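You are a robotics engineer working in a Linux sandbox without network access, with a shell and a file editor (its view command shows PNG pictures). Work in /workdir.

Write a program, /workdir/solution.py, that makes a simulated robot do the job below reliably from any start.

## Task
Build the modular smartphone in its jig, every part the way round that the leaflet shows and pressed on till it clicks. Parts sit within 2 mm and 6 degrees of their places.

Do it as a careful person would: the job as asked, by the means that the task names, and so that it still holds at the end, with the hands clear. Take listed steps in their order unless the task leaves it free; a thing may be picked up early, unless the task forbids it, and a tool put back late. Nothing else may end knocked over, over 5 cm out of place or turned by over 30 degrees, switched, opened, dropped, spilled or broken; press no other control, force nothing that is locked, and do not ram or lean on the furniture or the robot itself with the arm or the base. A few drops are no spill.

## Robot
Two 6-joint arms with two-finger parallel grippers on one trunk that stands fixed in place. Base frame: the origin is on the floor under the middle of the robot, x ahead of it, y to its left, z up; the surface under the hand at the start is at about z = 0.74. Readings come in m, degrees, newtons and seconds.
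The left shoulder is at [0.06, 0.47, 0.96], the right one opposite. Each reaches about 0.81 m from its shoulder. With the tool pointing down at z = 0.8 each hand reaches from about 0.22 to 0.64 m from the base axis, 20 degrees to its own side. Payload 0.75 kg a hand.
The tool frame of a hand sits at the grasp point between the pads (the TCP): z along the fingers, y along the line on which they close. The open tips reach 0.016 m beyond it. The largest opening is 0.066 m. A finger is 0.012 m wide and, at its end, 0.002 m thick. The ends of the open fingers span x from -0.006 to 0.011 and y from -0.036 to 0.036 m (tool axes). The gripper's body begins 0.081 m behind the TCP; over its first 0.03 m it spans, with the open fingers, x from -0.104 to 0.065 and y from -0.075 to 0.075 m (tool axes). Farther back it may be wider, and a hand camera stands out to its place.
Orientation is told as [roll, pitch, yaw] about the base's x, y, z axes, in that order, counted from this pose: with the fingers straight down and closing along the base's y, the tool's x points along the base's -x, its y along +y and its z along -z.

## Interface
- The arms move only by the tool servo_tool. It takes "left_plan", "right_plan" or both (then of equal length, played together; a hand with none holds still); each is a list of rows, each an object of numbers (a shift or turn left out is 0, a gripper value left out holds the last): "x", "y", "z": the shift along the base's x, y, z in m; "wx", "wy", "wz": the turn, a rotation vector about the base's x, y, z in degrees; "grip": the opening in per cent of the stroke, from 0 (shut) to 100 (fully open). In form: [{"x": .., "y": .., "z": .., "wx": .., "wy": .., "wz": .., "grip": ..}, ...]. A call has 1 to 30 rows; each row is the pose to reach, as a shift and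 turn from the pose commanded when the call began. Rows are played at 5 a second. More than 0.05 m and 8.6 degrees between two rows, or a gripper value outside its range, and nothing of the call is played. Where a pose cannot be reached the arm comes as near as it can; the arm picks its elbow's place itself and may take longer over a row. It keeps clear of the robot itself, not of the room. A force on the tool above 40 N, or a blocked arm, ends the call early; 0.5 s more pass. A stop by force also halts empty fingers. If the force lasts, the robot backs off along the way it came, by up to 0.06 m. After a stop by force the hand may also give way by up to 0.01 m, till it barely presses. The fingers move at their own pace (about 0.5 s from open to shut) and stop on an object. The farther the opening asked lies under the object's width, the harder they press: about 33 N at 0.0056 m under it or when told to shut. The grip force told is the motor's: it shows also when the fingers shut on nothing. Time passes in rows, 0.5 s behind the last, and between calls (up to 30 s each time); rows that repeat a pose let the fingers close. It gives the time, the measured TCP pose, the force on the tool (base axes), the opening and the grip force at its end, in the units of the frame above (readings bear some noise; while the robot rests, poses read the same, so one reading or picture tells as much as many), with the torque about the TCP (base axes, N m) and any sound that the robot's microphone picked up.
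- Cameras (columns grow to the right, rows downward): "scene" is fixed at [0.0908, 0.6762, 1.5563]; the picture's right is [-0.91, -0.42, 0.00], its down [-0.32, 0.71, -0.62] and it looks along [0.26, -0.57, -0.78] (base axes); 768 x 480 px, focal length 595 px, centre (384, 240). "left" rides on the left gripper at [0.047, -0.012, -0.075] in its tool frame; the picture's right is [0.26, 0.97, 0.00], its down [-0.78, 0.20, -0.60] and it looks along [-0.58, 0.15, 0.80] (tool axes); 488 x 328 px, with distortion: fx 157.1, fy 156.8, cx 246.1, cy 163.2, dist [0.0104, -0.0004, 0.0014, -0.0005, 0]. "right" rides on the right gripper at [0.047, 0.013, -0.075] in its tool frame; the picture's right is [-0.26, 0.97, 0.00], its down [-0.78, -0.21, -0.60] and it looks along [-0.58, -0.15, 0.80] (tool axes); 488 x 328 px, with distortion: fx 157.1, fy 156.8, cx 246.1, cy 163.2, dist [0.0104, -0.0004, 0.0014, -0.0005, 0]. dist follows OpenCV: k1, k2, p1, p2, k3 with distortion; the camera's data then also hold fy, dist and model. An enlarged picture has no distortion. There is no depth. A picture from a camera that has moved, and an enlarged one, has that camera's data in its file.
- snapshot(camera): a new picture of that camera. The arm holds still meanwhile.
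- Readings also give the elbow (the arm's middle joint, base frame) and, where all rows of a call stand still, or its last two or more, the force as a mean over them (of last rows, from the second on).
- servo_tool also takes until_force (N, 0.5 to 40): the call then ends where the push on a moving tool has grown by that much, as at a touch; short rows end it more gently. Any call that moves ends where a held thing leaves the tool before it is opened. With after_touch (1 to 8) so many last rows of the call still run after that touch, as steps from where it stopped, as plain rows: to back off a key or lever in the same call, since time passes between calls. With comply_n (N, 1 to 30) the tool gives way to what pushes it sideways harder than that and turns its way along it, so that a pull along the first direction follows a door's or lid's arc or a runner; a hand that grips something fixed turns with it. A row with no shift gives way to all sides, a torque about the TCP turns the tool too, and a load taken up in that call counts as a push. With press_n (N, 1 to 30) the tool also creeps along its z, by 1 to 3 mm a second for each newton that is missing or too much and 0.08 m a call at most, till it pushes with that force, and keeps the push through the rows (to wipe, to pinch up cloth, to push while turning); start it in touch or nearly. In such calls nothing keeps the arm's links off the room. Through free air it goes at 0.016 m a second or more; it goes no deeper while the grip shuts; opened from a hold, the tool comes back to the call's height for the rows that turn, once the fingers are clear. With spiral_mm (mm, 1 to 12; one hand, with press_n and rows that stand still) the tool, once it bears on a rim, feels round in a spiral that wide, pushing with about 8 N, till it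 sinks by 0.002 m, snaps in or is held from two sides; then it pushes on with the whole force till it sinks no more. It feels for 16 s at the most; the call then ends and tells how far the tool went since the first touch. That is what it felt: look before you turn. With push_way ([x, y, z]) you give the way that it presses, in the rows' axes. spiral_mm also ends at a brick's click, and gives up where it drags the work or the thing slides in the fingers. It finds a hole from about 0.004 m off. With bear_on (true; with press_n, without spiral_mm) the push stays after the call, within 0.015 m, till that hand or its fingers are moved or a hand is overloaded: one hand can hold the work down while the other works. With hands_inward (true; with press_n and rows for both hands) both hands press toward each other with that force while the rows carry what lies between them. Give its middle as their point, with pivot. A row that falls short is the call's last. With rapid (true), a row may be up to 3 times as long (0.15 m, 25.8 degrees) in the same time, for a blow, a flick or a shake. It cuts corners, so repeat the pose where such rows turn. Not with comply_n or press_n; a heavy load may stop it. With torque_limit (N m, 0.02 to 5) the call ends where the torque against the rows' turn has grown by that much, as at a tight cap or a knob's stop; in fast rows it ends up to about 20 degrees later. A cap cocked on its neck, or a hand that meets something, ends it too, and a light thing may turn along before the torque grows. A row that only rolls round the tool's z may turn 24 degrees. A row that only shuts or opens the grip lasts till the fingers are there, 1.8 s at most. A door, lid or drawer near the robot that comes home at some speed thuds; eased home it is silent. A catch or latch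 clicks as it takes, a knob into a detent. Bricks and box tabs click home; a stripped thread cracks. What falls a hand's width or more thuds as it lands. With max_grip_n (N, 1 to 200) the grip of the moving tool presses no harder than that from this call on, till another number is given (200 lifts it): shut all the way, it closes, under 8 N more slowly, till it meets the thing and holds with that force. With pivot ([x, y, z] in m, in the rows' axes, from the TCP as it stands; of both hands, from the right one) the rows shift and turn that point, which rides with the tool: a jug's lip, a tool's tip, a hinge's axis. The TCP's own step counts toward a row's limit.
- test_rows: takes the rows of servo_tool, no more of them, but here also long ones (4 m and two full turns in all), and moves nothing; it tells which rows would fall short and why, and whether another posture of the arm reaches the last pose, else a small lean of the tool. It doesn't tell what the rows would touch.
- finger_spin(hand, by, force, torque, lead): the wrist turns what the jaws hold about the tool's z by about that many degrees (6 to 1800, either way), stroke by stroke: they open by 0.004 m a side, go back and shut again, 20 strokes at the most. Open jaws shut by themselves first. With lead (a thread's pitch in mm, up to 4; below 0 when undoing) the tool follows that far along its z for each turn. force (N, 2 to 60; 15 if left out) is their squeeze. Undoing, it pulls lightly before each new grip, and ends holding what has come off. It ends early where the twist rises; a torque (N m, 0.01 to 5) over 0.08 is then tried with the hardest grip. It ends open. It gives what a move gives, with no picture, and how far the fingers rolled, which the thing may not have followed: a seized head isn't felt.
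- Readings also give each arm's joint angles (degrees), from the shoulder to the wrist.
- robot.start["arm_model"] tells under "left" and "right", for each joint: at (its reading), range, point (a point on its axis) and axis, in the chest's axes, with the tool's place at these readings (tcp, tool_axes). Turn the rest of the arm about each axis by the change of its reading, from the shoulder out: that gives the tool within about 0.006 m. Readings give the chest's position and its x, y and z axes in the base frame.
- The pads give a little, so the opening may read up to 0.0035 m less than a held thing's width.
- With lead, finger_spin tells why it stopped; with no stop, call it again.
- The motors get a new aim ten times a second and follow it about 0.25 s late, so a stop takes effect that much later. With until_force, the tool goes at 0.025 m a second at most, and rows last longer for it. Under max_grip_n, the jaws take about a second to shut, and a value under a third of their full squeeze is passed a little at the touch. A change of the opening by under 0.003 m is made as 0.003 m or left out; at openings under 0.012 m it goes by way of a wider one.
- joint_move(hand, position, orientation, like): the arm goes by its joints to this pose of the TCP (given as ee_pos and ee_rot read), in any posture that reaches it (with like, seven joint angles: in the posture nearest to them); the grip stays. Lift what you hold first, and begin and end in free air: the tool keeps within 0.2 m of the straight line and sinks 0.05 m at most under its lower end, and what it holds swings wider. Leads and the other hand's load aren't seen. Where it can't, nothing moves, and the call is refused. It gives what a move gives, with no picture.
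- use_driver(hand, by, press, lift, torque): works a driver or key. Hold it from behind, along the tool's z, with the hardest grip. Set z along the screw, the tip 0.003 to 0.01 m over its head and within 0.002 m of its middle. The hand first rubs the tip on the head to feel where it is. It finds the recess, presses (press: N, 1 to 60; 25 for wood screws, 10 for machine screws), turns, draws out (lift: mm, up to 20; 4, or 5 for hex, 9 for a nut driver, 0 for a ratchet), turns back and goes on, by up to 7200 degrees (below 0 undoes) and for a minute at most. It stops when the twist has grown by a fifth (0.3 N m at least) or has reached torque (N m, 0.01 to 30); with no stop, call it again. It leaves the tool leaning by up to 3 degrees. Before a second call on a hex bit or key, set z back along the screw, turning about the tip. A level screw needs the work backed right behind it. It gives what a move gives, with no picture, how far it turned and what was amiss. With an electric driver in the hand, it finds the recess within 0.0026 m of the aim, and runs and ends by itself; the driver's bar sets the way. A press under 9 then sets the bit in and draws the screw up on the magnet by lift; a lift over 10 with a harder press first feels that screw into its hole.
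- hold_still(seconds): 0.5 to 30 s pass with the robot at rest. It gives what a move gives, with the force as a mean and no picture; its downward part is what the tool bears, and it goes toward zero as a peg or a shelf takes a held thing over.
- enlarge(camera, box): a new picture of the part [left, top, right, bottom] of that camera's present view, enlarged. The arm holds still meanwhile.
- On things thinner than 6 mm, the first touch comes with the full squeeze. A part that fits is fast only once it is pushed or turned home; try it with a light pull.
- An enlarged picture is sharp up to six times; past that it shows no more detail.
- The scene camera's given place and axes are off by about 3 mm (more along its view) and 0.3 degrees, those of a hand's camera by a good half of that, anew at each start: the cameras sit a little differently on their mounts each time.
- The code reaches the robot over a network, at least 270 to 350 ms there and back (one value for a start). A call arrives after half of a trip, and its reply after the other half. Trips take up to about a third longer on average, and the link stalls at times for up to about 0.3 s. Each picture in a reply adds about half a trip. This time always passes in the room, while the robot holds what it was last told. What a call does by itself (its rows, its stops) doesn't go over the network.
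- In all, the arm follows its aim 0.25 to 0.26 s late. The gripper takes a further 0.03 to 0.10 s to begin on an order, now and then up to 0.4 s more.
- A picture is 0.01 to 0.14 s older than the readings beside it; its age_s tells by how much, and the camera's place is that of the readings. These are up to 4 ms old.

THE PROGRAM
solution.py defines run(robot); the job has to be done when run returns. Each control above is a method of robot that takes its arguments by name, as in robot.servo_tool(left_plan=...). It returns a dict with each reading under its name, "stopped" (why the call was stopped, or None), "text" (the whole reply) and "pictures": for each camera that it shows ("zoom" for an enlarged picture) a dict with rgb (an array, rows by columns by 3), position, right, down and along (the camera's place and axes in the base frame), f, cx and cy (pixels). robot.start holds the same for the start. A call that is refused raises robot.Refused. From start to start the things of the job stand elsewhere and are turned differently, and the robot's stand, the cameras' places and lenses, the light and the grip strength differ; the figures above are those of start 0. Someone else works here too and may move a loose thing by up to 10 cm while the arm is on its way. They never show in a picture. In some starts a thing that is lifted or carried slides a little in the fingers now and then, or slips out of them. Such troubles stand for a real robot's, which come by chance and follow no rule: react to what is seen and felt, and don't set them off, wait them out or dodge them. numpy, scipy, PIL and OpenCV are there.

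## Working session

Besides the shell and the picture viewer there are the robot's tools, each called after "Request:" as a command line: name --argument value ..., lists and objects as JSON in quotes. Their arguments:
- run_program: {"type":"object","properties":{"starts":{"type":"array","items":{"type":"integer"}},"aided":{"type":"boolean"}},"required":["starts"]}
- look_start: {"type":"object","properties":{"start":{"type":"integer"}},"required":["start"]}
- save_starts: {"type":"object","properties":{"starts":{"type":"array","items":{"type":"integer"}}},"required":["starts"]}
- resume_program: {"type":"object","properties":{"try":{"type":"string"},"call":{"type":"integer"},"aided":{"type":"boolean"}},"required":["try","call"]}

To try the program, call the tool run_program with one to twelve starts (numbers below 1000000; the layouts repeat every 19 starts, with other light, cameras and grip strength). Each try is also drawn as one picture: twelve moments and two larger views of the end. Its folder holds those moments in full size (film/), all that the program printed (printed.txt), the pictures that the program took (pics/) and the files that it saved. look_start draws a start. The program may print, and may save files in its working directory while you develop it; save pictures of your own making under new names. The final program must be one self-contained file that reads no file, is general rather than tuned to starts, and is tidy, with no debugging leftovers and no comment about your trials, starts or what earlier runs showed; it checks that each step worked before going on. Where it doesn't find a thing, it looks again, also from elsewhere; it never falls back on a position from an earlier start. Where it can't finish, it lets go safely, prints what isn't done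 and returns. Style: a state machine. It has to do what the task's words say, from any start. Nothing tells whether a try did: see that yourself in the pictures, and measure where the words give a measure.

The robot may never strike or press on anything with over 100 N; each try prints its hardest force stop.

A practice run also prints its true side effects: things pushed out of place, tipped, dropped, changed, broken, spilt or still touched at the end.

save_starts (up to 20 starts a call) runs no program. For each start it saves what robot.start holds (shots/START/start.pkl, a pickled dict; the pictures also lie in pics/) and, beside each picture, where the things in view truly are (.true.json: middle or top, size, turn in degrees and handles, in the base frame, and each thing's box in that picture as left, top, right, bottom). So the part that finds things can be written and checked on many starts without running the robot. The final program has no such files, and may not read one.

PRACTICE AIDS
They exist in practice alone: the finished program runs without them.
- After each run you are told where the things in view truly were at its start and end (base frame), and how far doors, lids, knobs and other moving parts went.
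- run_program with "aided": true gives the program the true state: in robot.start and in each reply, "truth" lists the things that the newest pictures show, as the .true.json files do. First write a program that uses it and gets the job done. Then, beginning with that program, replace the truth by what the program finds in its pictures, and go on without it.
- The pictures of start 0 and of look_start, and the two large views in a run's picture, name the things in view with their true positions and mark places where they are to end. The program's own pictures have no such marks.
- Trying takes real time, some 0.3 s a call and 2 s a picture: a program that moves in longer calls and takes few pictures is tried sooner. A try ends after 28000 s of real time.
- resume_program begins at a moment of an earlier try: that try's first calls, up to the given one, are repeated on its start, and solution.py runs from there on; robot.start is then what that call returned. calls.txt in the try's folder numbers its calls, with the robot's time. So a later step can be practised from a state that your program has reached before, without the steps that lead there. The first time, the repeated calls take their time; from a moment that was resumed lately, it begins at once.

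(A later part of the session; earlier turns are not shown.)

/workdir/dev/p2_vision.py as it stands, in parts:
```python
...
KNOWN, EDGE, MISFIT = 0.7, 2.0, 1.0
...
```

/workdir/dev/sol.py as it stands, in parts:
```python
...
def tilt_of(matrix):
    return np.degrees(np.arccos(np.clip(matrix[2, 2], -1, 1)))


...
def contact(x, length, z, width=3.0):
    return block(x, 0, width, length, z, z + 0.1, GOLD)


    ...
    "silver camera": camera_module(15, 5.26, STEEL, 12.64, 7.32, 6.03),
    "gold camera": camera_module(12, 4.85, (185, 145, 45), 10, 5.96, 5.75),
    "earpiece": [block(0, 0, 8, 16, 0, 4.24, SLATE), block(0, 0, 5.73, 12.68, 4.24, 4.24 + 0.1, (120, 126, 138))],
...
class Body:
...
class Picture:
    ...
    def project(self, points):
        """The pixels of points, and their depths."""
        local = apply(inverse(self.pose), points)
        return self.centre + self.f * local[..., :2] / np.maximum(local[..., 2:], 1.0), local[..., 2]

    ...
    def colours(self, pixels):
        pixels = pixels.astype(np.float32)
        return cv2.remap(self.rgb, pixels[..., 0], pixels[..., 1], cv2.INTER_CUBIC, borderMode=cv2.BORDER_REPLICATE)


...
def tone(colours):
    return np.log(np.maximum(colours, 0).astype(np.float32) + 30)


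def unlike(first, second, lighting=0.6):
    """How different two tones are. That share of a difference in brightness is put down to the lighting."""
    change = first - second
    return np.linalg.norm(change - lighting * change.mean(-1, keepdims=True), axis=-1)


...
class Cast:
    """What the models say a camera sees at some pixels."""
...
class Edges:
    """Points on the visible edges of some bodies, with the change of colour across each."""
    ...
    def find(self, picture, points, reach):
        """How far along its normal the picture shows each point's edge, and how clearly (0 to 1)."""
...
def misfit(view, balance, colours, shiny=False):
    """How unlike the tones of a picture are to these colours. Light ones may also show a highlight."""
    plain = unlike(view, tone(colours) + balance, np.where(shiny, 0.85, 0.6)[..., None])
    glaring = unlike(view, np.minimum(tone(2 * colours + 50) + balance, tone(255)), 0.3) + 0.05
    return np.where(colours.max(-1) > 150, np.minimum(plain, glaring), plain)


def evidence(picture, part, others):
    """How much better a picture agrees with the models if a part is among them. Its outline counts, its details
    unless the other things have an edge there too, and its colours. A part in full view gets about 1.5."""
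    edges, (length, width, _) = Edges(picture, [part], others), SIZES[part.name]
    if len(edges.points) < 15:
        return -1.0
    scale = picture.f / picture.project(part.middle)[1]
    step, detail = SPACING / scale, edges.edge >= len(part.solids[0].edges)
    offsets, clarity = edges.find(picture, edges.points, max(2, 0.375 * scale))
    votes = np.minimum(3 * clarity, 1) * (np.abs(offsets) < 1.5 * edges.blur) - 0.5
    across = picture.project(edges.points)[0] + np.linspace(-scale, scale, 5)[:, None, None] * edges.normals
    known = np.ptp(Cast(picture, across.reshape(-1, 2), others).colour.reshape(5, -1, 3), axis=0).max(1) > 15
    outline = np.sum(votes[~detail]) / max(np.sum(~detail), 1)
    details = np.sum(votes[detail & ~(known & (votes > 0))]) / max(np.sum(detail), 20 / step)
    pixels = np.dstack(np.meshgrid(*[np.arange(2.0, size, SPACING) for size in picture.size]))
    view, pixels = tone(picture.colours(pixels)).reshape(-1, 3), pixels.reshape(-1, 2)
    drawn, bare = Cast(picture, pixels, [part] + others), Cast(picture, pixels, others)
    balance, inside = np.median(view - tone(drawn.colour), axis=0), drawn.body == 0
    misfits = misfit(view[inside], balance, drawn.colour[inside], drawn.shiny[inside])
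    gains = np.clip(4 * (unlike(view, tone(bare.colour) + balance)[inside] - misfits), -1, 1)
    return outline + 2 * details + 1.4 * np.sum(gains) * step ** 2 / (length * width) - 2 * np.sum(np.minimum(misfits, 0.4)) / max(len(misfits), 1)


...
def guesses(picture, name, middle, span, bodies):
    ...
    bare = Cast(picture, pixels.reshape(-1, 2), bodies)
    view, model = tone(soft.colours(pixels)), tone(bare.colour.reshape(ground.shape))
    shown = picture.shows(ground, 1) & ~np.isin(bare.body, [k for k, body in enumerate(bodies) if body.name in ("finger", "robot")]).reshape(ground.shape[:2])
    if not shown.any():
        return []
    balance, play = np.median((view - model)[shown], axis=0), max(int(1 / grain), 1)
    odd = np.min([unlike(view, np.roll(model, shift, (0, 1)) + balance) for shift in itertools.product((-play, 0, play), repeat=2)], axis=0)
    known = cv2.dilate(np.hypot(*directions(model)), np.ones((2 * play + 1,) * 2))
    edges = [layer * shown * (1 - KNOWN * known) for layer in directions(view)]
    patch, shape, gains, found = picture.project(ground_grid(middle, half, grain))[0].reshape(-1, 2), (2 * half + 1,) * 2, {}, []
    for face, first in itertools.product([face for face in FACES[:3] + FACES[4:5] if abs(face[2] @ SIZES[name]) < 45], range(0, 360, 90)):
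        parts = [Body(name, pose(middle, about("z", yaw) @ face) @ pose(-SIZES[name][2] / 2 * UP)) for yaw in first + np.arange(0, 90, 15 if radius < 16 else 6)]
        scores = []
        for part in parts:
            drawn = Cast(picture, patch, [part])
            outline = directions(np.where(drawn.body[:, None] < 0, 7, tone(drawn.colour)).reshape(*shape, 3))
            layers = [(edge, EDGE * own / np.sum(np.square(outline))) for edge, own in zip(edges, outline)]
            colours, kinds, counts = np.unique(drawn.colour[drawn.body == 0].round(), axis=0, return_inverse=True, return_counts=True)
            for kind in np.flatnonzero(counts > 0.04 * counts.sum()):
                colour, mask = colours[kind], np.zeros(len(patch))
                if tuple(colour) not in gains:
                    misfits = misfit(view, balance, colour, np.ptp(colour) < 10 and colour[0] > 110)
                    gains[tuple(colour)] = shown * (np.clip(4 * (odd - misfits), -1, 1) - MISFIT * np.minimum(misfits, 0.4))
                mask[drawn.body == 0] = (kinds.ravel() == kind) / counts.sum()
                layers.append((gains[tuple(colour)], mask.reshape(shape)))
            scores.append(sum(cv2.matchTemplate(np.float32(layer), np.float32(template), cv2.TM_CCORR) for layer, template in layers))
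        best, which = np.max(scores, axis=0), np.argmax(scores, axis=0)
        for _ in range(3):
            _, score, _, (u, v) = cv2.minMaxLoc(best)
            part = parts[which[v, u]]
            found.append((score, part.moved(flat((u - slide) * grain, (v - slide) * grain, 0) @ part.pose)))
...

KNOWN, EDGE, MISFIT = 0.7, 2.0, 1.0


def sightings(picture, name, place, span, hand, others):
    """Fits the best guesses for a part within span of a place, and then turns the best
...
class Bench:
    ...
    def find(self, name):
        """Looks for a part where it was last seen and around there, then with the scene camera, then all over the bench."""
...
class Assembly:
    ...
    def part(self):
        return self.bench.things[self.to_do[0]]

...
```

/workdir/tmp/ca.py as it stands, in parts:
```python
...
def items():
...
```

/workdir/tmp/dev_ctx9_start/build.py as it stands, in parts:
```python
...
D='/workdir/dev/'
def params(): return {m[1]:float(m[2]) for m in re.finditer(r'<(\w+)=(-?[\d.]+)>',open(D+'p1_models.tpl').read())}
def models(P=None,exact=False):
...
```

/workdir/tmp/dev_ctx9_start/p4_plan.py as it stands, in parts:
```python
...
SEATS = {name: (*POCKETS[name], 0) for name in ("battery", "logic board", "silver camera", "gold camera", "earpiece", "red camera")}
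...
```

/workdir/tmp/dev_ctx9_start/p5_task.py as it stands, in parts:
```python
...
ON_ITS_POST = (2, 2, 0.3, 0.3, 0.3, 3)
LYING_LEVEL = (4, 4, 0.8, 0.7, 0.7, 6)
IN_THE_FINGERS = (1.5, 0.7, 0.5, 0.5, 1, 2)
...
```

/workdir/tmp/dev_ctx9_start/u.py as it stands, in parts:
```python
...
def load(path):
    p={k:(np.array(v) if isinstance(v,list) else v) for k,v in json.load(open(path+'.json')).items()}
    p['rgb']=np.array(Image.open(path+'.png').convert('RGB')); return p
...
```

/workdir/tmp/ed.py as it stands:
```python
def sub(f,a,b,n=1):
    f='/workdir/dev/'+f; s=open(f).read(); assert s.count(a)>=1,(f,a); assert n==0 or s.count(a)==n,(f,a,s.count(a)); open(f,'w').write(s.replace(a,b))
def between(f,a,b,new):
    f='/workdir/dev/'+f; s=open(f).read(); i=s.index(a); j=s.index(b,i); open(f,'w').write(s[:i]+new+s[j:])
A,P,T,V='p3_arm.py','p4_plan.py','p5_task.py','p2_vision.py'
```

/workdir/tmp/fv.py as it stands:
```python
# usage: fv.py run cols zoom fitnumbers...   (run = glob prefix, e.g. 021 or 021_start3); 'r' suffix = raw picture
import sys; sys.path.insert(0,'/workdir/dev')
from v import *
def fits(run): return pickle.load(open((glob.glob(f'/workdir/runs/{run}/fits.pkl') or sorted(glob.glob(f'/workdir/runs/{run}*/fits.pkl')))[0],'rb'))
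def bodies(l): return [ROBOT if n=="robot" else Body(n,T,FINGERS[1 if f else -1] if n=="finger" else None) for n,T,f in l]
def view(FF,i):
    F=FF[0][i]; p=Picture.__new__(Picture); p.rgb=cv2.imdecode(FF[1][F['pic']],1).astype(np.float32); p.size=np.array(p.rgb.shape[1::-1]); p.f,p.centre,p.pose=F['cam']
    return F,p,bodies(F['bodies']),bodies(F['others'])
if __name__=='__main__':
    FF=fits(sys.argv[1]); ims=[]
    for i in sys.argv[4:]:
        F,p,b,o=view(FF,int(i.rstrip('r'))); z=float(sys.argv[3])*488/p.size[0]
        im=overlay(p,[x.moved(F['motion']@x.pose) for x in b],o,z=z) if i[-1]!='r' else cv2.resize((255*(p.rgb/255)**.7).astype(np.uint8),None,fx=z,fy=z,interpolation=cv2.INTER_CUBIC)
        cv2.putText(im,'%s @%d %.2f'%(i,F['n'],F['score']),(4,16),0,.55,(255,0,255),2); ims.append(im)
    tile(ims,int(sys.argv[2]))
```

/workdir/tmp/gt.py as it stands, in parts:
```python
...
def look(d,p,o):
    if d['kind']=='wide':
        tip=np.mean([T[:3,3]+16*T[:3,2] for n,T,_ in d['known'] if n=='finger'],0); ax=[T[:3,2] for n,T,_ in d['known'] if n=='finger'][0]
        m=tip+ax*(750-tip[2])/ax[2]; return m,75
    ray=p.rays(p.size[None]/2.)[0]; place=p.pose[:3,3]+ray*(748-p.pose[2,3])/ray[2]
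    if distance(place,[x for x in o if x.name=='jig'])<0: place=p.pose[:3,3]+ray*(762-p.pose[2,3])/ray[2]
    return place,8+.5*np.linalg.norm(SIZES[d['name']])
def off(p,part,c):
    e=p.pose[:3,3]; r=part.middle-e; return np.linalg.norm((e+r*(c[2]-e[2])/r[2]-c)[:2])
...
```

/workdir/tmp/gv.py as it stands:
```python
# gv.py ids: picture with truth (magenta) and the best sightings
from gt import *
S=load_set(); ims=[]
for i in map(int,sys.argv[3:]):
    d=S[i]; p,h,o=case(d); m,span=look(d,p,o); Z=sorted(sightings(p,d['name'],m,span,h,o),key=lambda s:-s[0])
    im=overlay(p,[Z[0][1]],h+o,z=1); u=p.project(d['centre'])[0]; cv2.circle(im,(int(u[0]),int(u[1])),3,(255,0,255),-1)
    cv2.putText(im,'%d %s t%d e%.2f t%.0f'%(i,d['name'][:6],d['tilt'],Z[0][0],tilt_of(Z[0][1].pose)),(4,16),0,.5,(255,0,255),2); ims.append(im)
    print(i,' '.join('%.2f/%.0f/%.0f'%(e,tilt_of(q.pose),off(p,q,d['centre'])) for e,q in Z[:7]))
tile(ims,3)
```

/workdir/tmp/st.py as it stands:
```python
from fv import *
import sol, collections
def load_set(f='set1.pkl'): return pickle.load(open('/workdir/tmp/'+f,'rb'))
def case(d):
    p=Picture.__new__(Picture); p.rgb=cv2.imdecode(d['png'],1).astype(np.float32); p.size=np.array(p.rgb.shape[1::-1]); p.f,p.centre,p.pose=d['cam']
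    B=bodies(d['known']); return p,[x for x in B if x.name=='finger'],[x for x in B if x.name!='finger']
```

View /workdir/tmp/a.png

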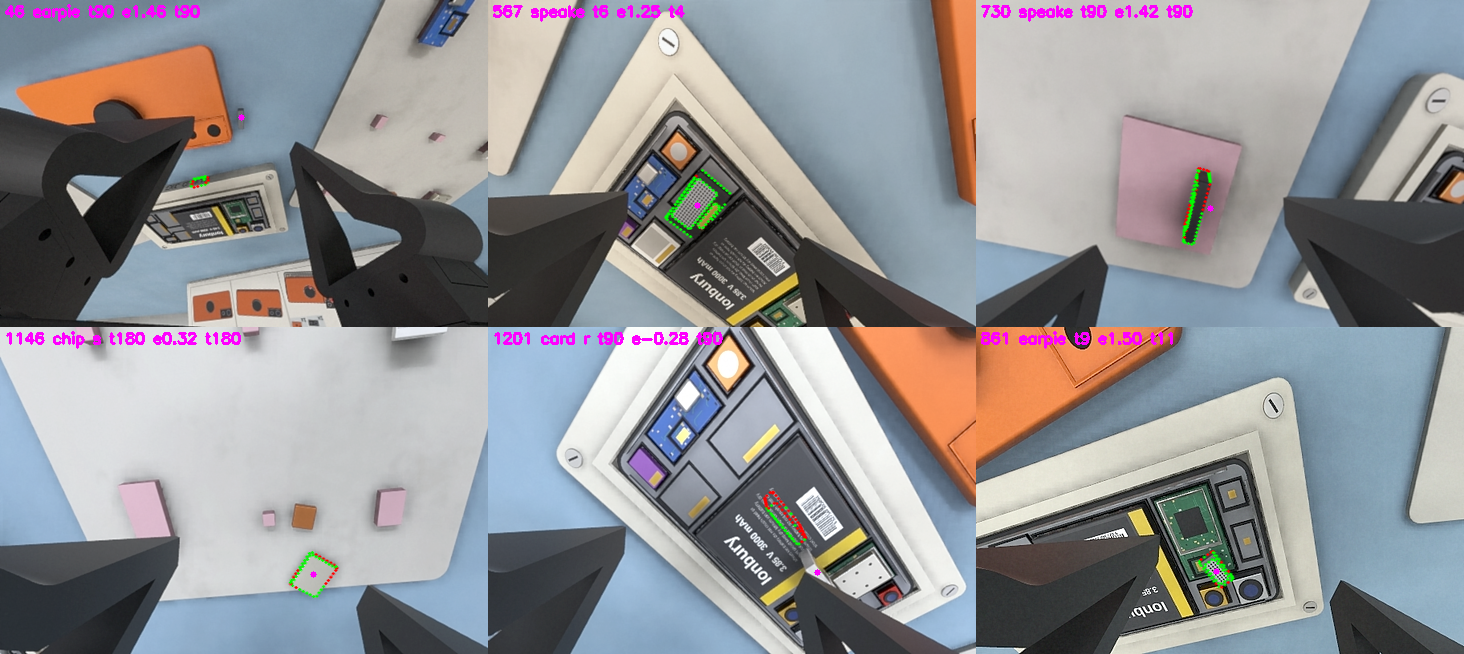

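```bash
cd /workdir/tmp; cat > gs.py <<'EOF'
# gs.py kind half: full sightings on the set
from gt import *
kind=sys.argv[1]; D=[(i,d) for i,d in enumerate(load_set(os.environ.get('SET','set1.pkl'))) if d['kind']==kind][int(sys.argv[2])::2]; out=[]; t=time.time()
for i,d in D:
    p,h,o=case(d); m,span=look(d,p,o)
    if d['label']=='pos' and np.abs(d['centre']-m)[:2].max()>span-2: continue
    Z=sorted(sightings(p,d['name'],m,span,h,o),key=lambda s:-s[0])
    out.append((i,d['name'],d['label'],d['tilt'],[(e,tilt_of(q.pose),off(p,q,d['centre']),q.pose) for e,q in Z]))
pickle.dump(out,open(f'gs_{kind}{sys.argv[2]}.pkl','wb')); print('%.1f s each'%((time.time()-t)/len(out)))
EOF
cat > gr.py <<'EOF'
import sys,pickle,numpy as np
np.set_printoptions(precision=2,suppress=True,linewidth=200)
R=sorted(sum([pickle.load(open(f'gs_{sys.argv[1]}{k}.pkl','rb')) for k in (0,1)],[]),key=lambda r:r[0])
good=[];neg=[]
for i,name,label,tilt,Z in R:
    if not Z: continue
    e,t,o,_=Z[0]; tol=8+8*(name in('battery','back shell','flex strip'))
    if label=='neg': neg.append((round(float(e),2),i,name[:4])); continue
    if o<tol and (abs(t-tilt)<20 or sys.argv[1]=='wide'): good.append((round(float(e),2),i,name[:4],tilt))
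    else: print(i,name,tilt,' '.join('%.2f/%.0f/%.0f'%z[:3] for z in Z[:4]))
print('good',len(good),'of',sum(r[2]=='pos' for r in R),sorted(good)[:14]); print('neg',len(neg),sorted(neg)[::-1][:14])
EOF
(python gs.py close 0 > o0.txt 2>&1 & sleep 3; python gs.py close 1 > o1.txt 2>&1; wait); cat o0.txt o1.txt; python gr.py close
```

```text
1.7 s each
1.7 s each
391 vibration module 62 0.61/90/1 0.58/90/1 0.54/90/1 0.25/90/1
393 vibration module 62 0.61/90/1 0.56/90/1 0.50/90/1 0.22/90/1
731 speaker 90 0.64/90/8 0.62/91/8 0.50/91/8 0.44/90/7
733 speaker 90 0.92/90/8 0.91/90/8 0.58/90/8 0.51/90/7
835 battery 15 -0.38/170/11 -0.44/170/9 -0.67/13/7 -0.71/19/7
837 battery 15 -0.36/170/11 -0.41/14/7 -0.45/170/10 -0.49/170/11
good 140 of 146 [(0.07, 26, 'silv', 90), (0.29, 1014, 'gold', 90), (0.33, 24, 'silv', 90), (0.37, 1109, 'silv', 90), (0.39, 1016, 'gold', 90), (0.48, 1177, 'vibr', 90), (0.52, 718, 'sock', 90), (0.53, 1111, 'silv', 90), (0.53, 1175, 'vibr', 90), (0.58, 221, 'silv', 90), (0.65, 716, 'sock', 90), (0.81, 1035, 'earp', 90), (0.82, 337, 'spea', 90), (0.82, 1033, 'earp', 90)]
neg 93 [(1.59, 928, 'earp'), (1.45, 830, 'earp'), (0.84, 869, 'earp'), (0.43, 827, 'earp'), (0.39, 868, 'earp'), (0.38, 61, 'chip'), (0.36, 1148, 'chip'), (0.33, 930, 'earp'), (0.24, 67, 'chip'), (0.2, 64, 'chip'), (0.19, 829, 'earp'), (0.13, 871, 'earp'), (0.12, 262, 'chip'), (0.11, 864, 'earp')]
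```

```bash
cd /workdir/tmp; python gv.py close 0 835 391 26 1014 928 830 869 61 1148
```

```text
835 -0.38/170/11 -0.44/170/9 -0.67/13/7 -0.71/19/7 -0.99/180/56 -0.99/11/10 -1.00/170/11
391 0.61/90/1 0.58/90/1 0.54/90/1 0.25/90/1 0.25/90/1 -0.08/90/3 -0.08/90/3
26 0.07/90/1 0.07/90/1 0.05/90/1 0.05/90/1 0.05/90/1 -0.09/180/5 -0.10/180/5
1014 0.29/90/0 0.29/90/0 0.27/90/0 0.13/90/0 0.13/90/0 -0.55/90/1 -0.60/90/1
928 1.59/180/659 1.58/180/659 1.45/180/661 1.43/180/661 1.34/180/646 1.34/180/646 0.74/90/661
830 1.45/180/387 1.44/180/387 1.43/180/394 1.42/180/394 1.22/180/385 0.93/180/380 0.91/180/380
869 0.84/90/100 0.83/90/100 0.71/118/103 0.58/90/113 0.22/123/102 0.17/124/101 0.07/90/101
61 0.38/90/46 0.37/90/46 0.36/90/59 0.29/90/59 0.05/90/46 0.05/90/46 0.05/90/46
1148 0.36/180/108 0.36/180/108 0.36/180/108 0.20/180/107 0.20/180/107 -0.13/90/105 -0.17/90/103
```

View /workdir/tmp/a.png

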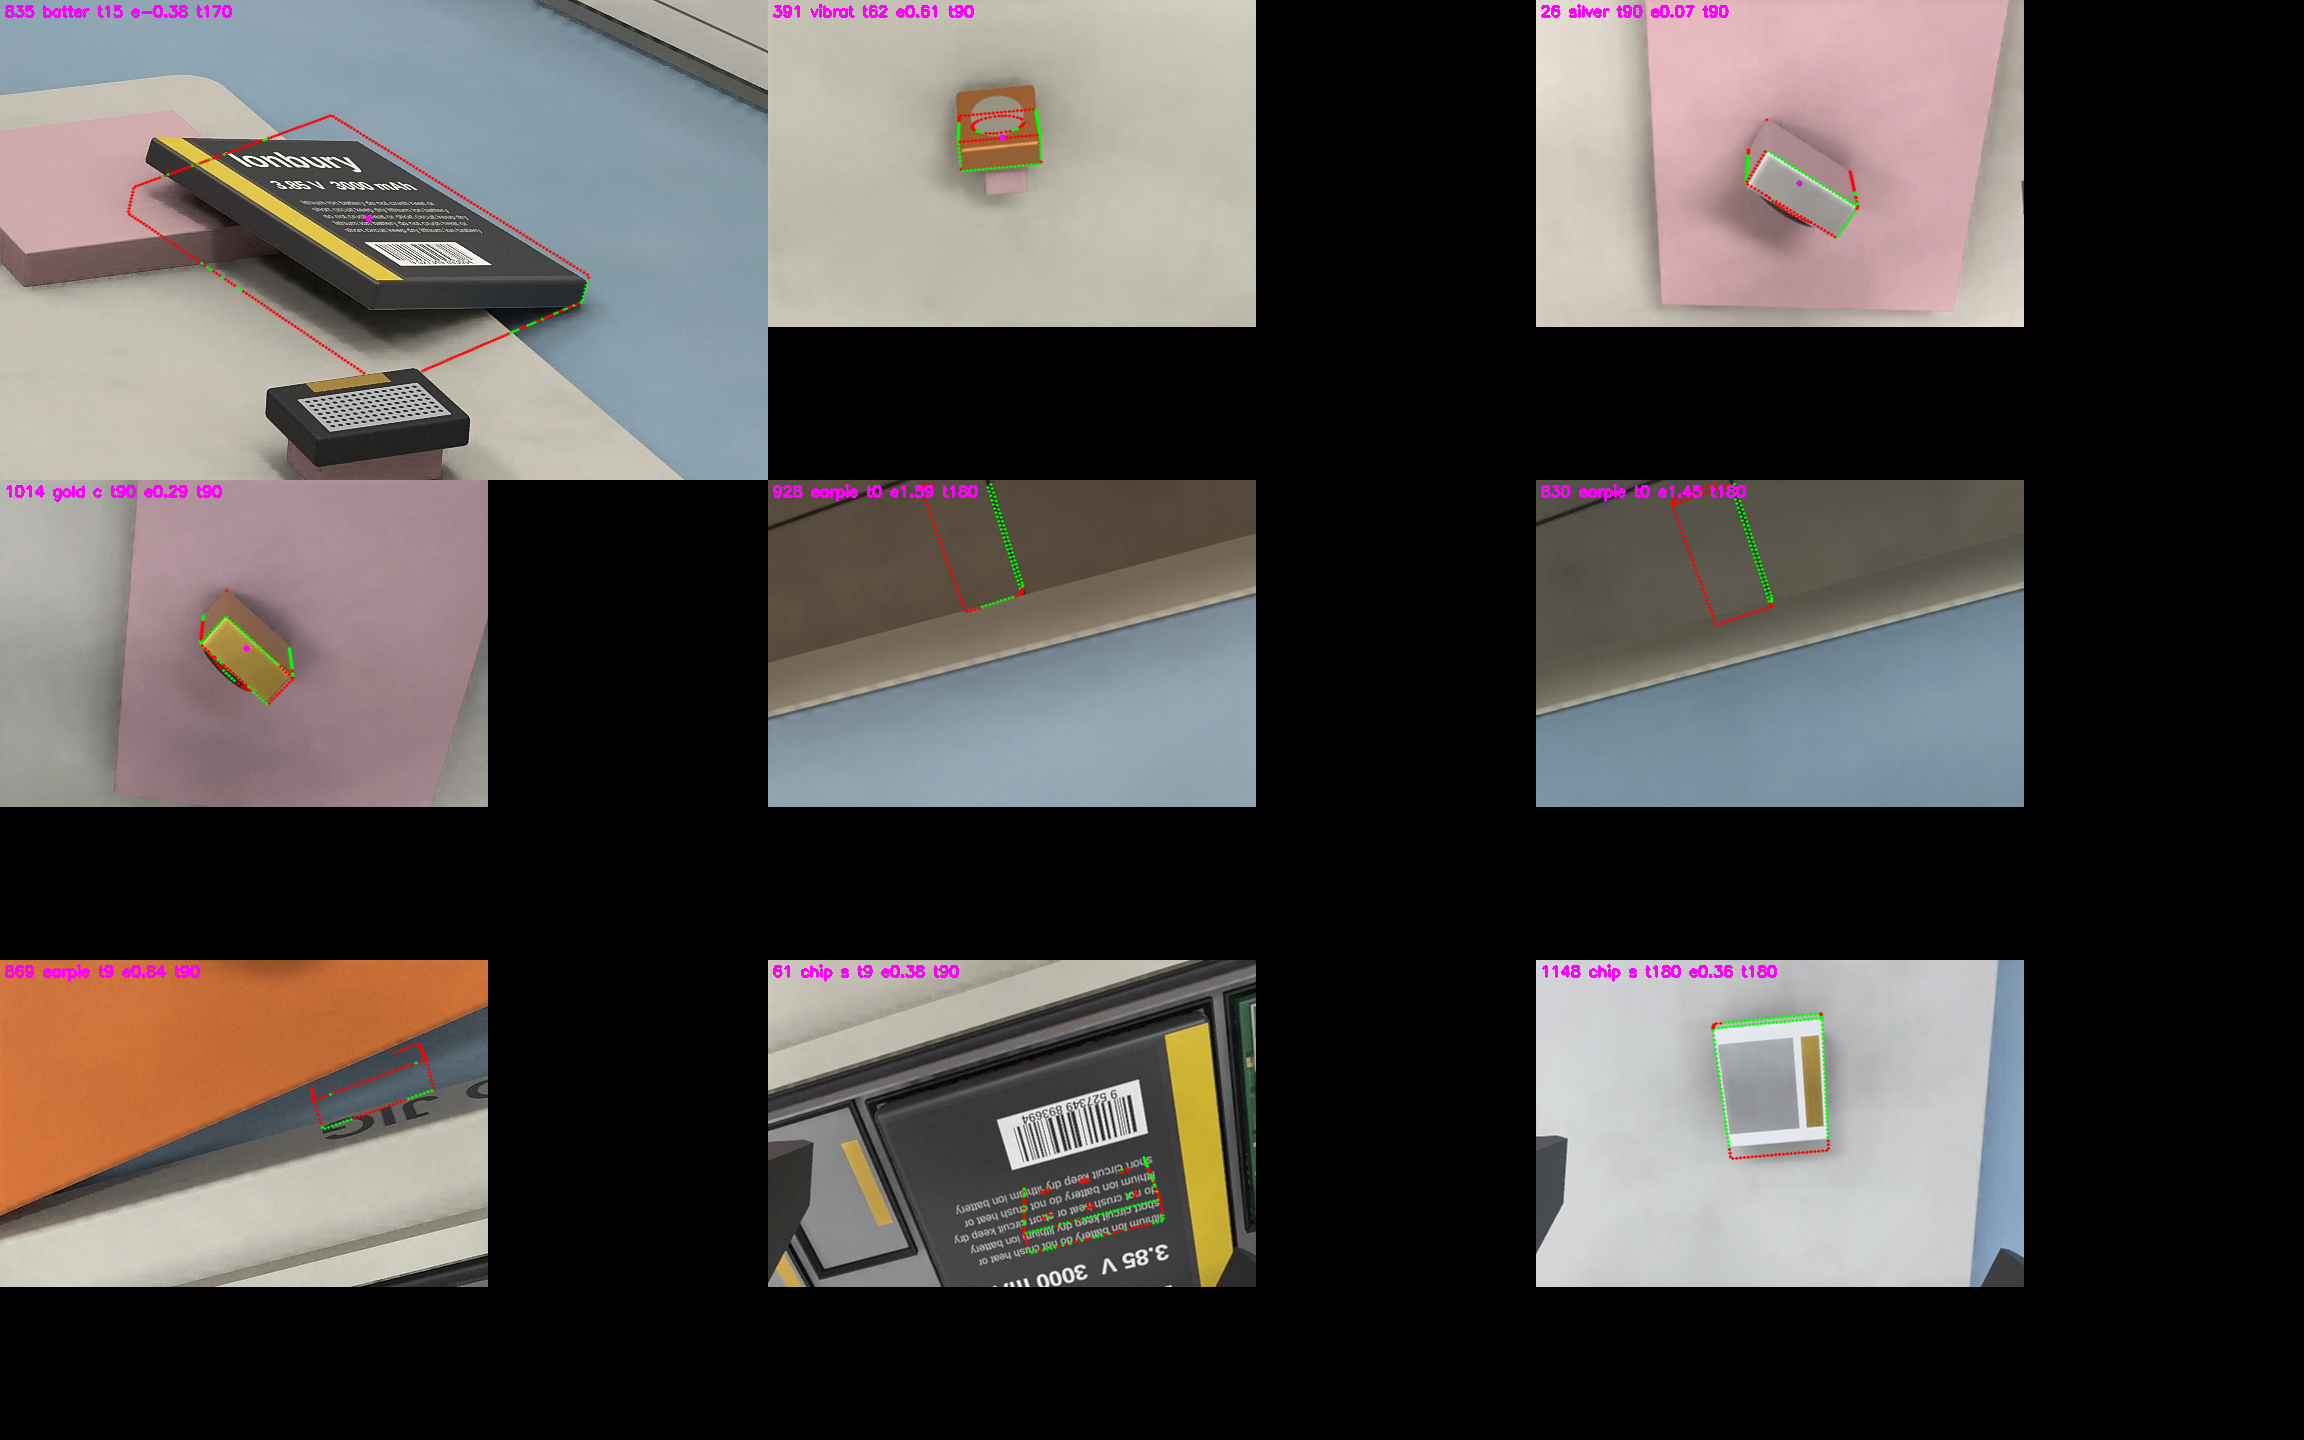

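```bash
cd /workdir/tmp; (python gs.py wide 0 > o0.txt 2>&1 & sleep 3; python gs.py wide 1 > o1.txt 2>&1; wait); cat o0.txt o1.txt; python gr.py wide | cut -c1-420
cat > ft.py <<'EOF'
from gt import *
S=load_set(); rows=[]
def feats(picture, part, others):
    edges, (length, width, _) = Edges(picture, [part], others), SIZES[part.name]
    if len(edges.points) < 15: return None
    scale = picture.f / picture.project(part.middle)[1]
    step, detail = SPACING / scale, edges.edge >= len(part.solids[0].edges)
    offsets, clarity = edges.find(picture, edges.points, max(2, 0.375 * scale))
    votes = np.minimum(3 * clarity, 1) * (np.abs(offsets) < 1.5 * edges.blur) - 0.5
    across = picture.project(edges.points)[0] + np.linspace(-scale, scale, 5)[:, None, None] * edges.normals
    known = np.ptp(Cast(picture, across.reshape(-1, 2), others).colour.reshape(5, -1, 3), axis=0).max(1) > 15
    outline = np.sum(votes[~detail]) / max(np.sum(~detail), 1)
    novel = np.sum(votes[~detail&~(known&(votes>0))]) / max(np.sum(~detail), 1)
    details = np.sum(votes[detail & ~(known & (votes > 0))]) / max(np.sum(detail), 20 / step)
    pixels = np.dstack(np.meshgrid(*[np.arange(2.0, size, SPACING) for size in picture.size]))
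    view, pixels = tone(picture.colours(pixels)).reshape(-1, 3), pixels.reshape(-1, 2)
    drawn, bare = Cast(picture, pixels, [part] + others), Cast(picture, pixels, others)
    balance, inside = np.median(view - tone(drawn.colour), axis=0), drawn.body == 0
    m = misfit(view[inside], balance, drawn.colour[inside], drawn.shiny[inside]); odd=unlike(view, tone(bare.colour) + balance)[inside]
    g = np.clip(4 * (odd - m), -1, 1); c=drawn.colour[inside]
    mir=np.any([np.abs(c-.7*s.colour).max(1)<.07*s.colour.max() for s in part.solids if s.shiny or part.name in('gold camera','vibration module') and s is part.solids[0]] or [np.zeros(len(c),bool)],axis=0)
    a=step**2/(length*width); n=max(len(m),1); mm=np.minimum(m,.4)
    return [outline,novel,details,g[~mir].sum()*a,g[mir].sum()*a,mm[~mir].sum()/max((~mir).sum(),1),mm.sum()/n,g[~mir].sum()/max((~mir).sum(),1),n*a]
for kind in('close','wide'):
  for i,name,label,tilt,Z in pickle.load(open(f'gs_{kind}{sys.argv[2]}.pkl','rb')):
    d=S[i]; p,h,o=case(d)
    if p.size[0]>500: continue
    for e,t,of,T in Z:
        f=feats(p,Body(name,T),h+o); tol=8.5+8*(name in('battery','back shell','flex strip'))
        if f and T[0,3]>235: rows.append([i,kind=='wide',-1 if label=='neg' or of>tol+4 else 1 if of<tol and abs(t-tilt)<30 else 0,e]+f)
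pickle.dump(np.array(rows,float),open(f'ft{sys.argv[2]}.pkl','wb'))
EOF
(python ft.py x 0 > o0.txt 2>&1 & sleep 3; python ft.py x 1 > o1.txt 2>&1; wait); cat o0.txt o1.txt
cat > fr2.py <<'EOF'
import pickle,numpy as np
np.set_printoptions(precision=2,suppress=True,linewidth=200)
X=np.vstack([pickle.load(open(f'ft{k}.pkl','rb')) for k in(0,1)]); I,W,L,E,out,nov,det,g,gm,m,mall,gn,ar=X.T
def rep(name,e):
  for w in(0,1):
    T=[];F=[];wrong=0;beat=0
    for i in np.unique(I[W==w]):
        k=(I==i); t=e[k&(L==1)].max(initial=-9); f=e[k&(L==-1)].max(initial=-9); o=e[k&(L==0)].max(initial=-9)
        if t>-9: T.append(t); wrong+=o>t; beat+=f>t
        F.append(f)
    print('%-14s'%name,'wide ' if w else 'close','true',np.percentile(T,[0,2,5,10,25,50]),'false',np.sort(F)[::-1][[0,1,2,5,10,20]],'wrongface',wrong,'beaten',beat)
rep('now',E)
rep('nomirror',out+2*det+1.4*g-2*m)
rep('nov',nov+2*det+1.4*g-2*m)
rep('2out',2*out+2*det+1.4*g-2*m-.2)
rep('2nov',2*nov+2*det+1.4*g-2*m-.1)
rep('gate',out+2*det+1.4*g*np.where(g>0,np.clip(1.5*(out+.5),0,1),1)-2*m)
rep('2nov gn',2*nov+2*det+.7*g+.7*gn-2*m-.1)
rep('2nov+gm',2*nov+2*det+1.4*(g+np.maximum(gm,0))-2*m-.1)
EOF
python fr2.py
```

```text
1.9 s each
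2.0 s each
43 earpiece 90 1.26/168/134 1.11/169/135 0.96/90/1 0.94/173/137
46 earpiece 90 1.46/90/87 1.42/90/87 1.27/90/5 0.92/90/86
108 lens bezel 90 0.59/90/17 0.56/89/17 0.54/90/0 0.54/90/0
922 earpiece 0 1.55/90/10 1.49/90/9 1.40/90/14 1.16/90/13
1201 card reader 90 -0.28/90/32 -0.30/91/34 -0.32/90/29 -0.47/90/28
good 161 of 166 [(0.16, 893, 'logi', 44), (0.32, 1146, 'chip', 180), (0.44, 1144, 'chip', 180), (0.54, 1174, 'vibr', 90), (0.61, 715, 'sock', 90), (0.77, 717, 'sock', 90), (0.8, 392, 'vibr', 62), (0.86, 390, 'vibr', 62), (0.9, 109, 'lens', 90), (0.91, 1176, 'vibr', 90), (0.92, 789, 'spea', 90), (0.95, 94, 'flex', 180), (0.98, 220, 'silv', 90), (1.01, 211, 'silv', 180)]
neg 42 [(1.88, 1038, 'earp'), (1.43, 870, 'earp'), (1.36, 826, 'earp'), (1.33, 269, 'chip'), (1.23, 41, 'earp'), (0.81, 68, 'chip'), (0.65, 12, 'silv'), (0.64, 1115, 'silv'), (0.61, 15, 'silv'), (0.56, 70, 'chip'), (0.54, 1093, 'silv'), (0.47, 271, 'chip'), (0.39, 1117, 'silv'), (0.39, 815, 'silv')]
now            close true [0.07 0.37 0.53 0.81 1.32 1.98] false [ 0.84  0.54  0.43  0.36  0.13 -0.02] wrongface 0 beaten 0
now            wide  true [-0.62  0.54  0.86  1.01  1.4   1.81] false [1.88 1.52 1.46 1.4  1.2  0.65] wrongface 2 beaten 3
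nomirror       close true [0.14 0.44 0.5  0.81 1.26 1.95] false [ 0.84  0.54  0.43  0.35  0.13 -0.02] wrongface 0 beaten 0
nomirror       wide  true [-0.65  0.44  0.75  0.96  1.34  1.77] false [1.88 1.52 1.46 1.4  1.2  0.62] wrongface 2 beaten 4
nov            close true [0.14 0.44 0.49 0.81 1.19 1.91] false [ 0.74  0.54  0.43  0.32  0.11 -0.26] wrongface 0 beaten 0
nov            wide  true [-0.65  0.43  0.75  0.95  1.26  1.73] false [1.88 1.52 1.44 1.33 1.13 0.49] wrongface 2 beaten 3
2out           close true [0.2  0.42 0.66 0.96 1.33 2.17] false [ 0.79  0.65  0.57  0.27  0.16 -0.05] wrongface 0 beaten 0
2out           wide  true [-0.98  0.66  0.92  1.1   1.6   2.03] false [1.9  1.72 1.63 1.38 1.11 0.61] wrongface 2 beaten 3
2nov           close true [0.3  0.52 0.76 1.06 1.38 2.25] false [ 0.89  0.75  0.57  0.37  0.25 -0.53] wrongface 0 beaten 0
2nov           wide  true [-0.88  0.71  0.98  1.14  1.53  2.09] false [2.   1.82 1.53 1.4  1.13 0.6 ] wrongface 2 beaten 1
gate           close true [0.14 0.44 0.5  0.81 1.26 1.95] false [ 0.54  0.45  0.43  0.32  0.13 -0.02] wrongface 0 beaten 0
gate           wide  true [-0.78  0.44  0.75  0.96  1.34  1.76] false [1.88 1.52 1.46 1.27 1.04 0.59] wrongface 2 beaten 3
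2nov gn        close true [0.52 0.81 1.05 1.15 1.5  2.18] false [ 1.16  1.03  0.64  0.37  0.24 -0.46] wrongface 0 beaten 0
2nov gn        wide  true [-0.86  0.9   1.1   1.27  1.65  2.06] false [2.31 2.17 1.9  1.67 1.36 0.83] wrongface 2 beaten 3
2nov+gm        close true [0.3  0.65 0.81 1.06 1.38 2.25] false [ 0.89  0.75  0.57  0.37  0.25 -0.48] wrongface 0 beaten 0
2nov+gm        wide  true [-0.86  0.74  0.99  1.25  1.61  2.09] false [2.   1.82 1.6  1.4  1.13 0.63] wrongface 2 beaten 1
```

```bash
cd /workdir/tmp; cat > e10.py <<'EOF'
from ed import *
sub(V,'''Its outline counts, its details
    unless the other things have an edge there too, and its colours. A part in full view gets about 1.5."""''','''Its outline and its details
    count, unless the other things have an edge there too, and its colours. A part in full view gets about 2."""''')
sub(V,'''    outline = np.sum(votes[~detail]) / max(np.sum(~detail), 1)
    details = np.sum(votes[detail & ~(known & (votes > 0))]) / max(np.sum(detail), 20 / step)
''','''    votes[known & (votes > 0)] = 0
    shape = np.sum(votes[~detail]) / max(np.sum(~detail), 1) + np.sum(votes[detail]) / max(np.sum(detail), 20 / step)
''')
sub(V,'return outline + 2 * details + 1.4','return 2 * shape + 1.4')
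sub(V,'\n\nKNOWN, EDGE, MISFIT = 0.7, 2.0, 1.0\n','')
sub(V,'(1 - KNOWN * known)','(1 - 0.7 * known)'); sub(V,'EDGE * own','2 * own'); sub(V,'MISFIT * np.minimum','np.minimum')
sub('p1_models.tpl','z, z + 0.1, GOLD)\n','z, z + 0.1, GOLD, shiny=True)\n')
EOF
python e10.py; cat > ls2.py <<'EOF'
# scores of locate on posts, holds and seats in the logged runs
from fv import *
import collections
R=collections.defaultdict(list); keep=[]
for run in sys.argv[1:]:
    FF=fits(run); by={}
    for i,F in enumerate(FF[0]):
        k={ON_ITS_POST:'post',IN_THE_FINGERS:'hold',LYING_LEVEL:'seat'}.get(tuple(F['doubt']))
        if k and (F['n'] not in by or F['score']>by[F['n']][0]): by[F['n']]=(F['score'],k,F['bodies'][0][0],i)
    for n,(s,k,name,i) in by.items():
        R[k,name].append(s); F=FF[0][i]
        if k=='seat' or k=='post' and (s<.75 or name=='card reader'): keep.append(dict(run=run,n=n,name=name,kind=k,png=FF[1][F['pic']],cam=F['cam'],known=F['others'],guess=F['bodies'][0][1],fit=F['motion']@F['bodies'][0][1],score=s))
pickle.dump(keep,open('set_loc.pkl','wb'))
for name in SEATS: print('%-17s'%name,*['%s %s'%(k,np.sort(R[k,name])[[0,1,2,len(R[k,name])//2]]) for k in('post','hold','seat') if len(R[k,name])>3])
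EOF
python ls2.py $(ls ../runs | grep '^032') 033_start13 033_start39 033_start50 031_start3 031_start5
```

```text
battery           hold [0.73 0.74 0.77 0.92] seat [0.81 0.82 0.82 0.9 ]
logic board       post [0.78 0.81 0.82 0.88] hold [0.77 0.79 0.8  0.88] seat [0.82 0.82 0.82 0.87]
silver camera     post [0.59 0.63 0.67 0.78] hold [0.84 0.85 0.86 0.92] seat [0.86 0.88 0.9  0.94]
gold camera       post [0.78 0.81 0.81 0.87] hold [0.77 0.78 0.8  0.97] seat [0.84 0.9  0.9  0.94]
earpiece          post [0.56 0.59 0.85 0.93] hold [0.62 0.62 0.67 0.81] seat [0.73 0.77 0.77 0.92]
red camera        post [0.68 0.75 0.78 0.89] hold [0.67 0.69 0.74 0.92] seat [0.86 0.87 0.89 0.93]
chip shield       post [0.63 0.66 0.67 0.77] hold [0.76 0.77 0.86 0.96] seat [0.86 0.86 0.89 0.98]
vibration module  post [0.65 0.65 0.68 0.77] hold [0.8  0.82 0.84 0.92] seat [0.71 0.76 0.78 0.86]
headphone module  post [0.64 0.76 0.76 0.93] hold [0.65 0.73 0.75 0.82] seat [0.67 0.68 0.69 0.76]
socket board      post [0.84 0.86 0.86 0.9 ] hold [0.71 0.79 0.83 0.87] seat [0.79 0.79 0.84 0.87]
card reader       post [0.53 0.59 0.67 0.96] hold [0.58 0.58 0.74 0.89] seat [0.53 0.78 1.   1.  ]
speaker           post [0.73 0.73 0.73 0.85] hold [0.76 0.81 0.83 0.93] seat [0.82 0.84 0.91 0.99]
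flex strip        post [0.54 0.58 0.58 0.77] hold [0.67 0.71 0.74 0.86] seat [0.61 0.65 0.67 0.76]
back shell        hold [0.85 0.87 0.88 0.99] seat [0.77 0.78 0.84 0.92]
lens bezel        post [0.85 0.85 0.85 0.9 ] hold [0.78 0.83 0.84 0.93] seat [0.78 0.91 0.92 0.97]
```

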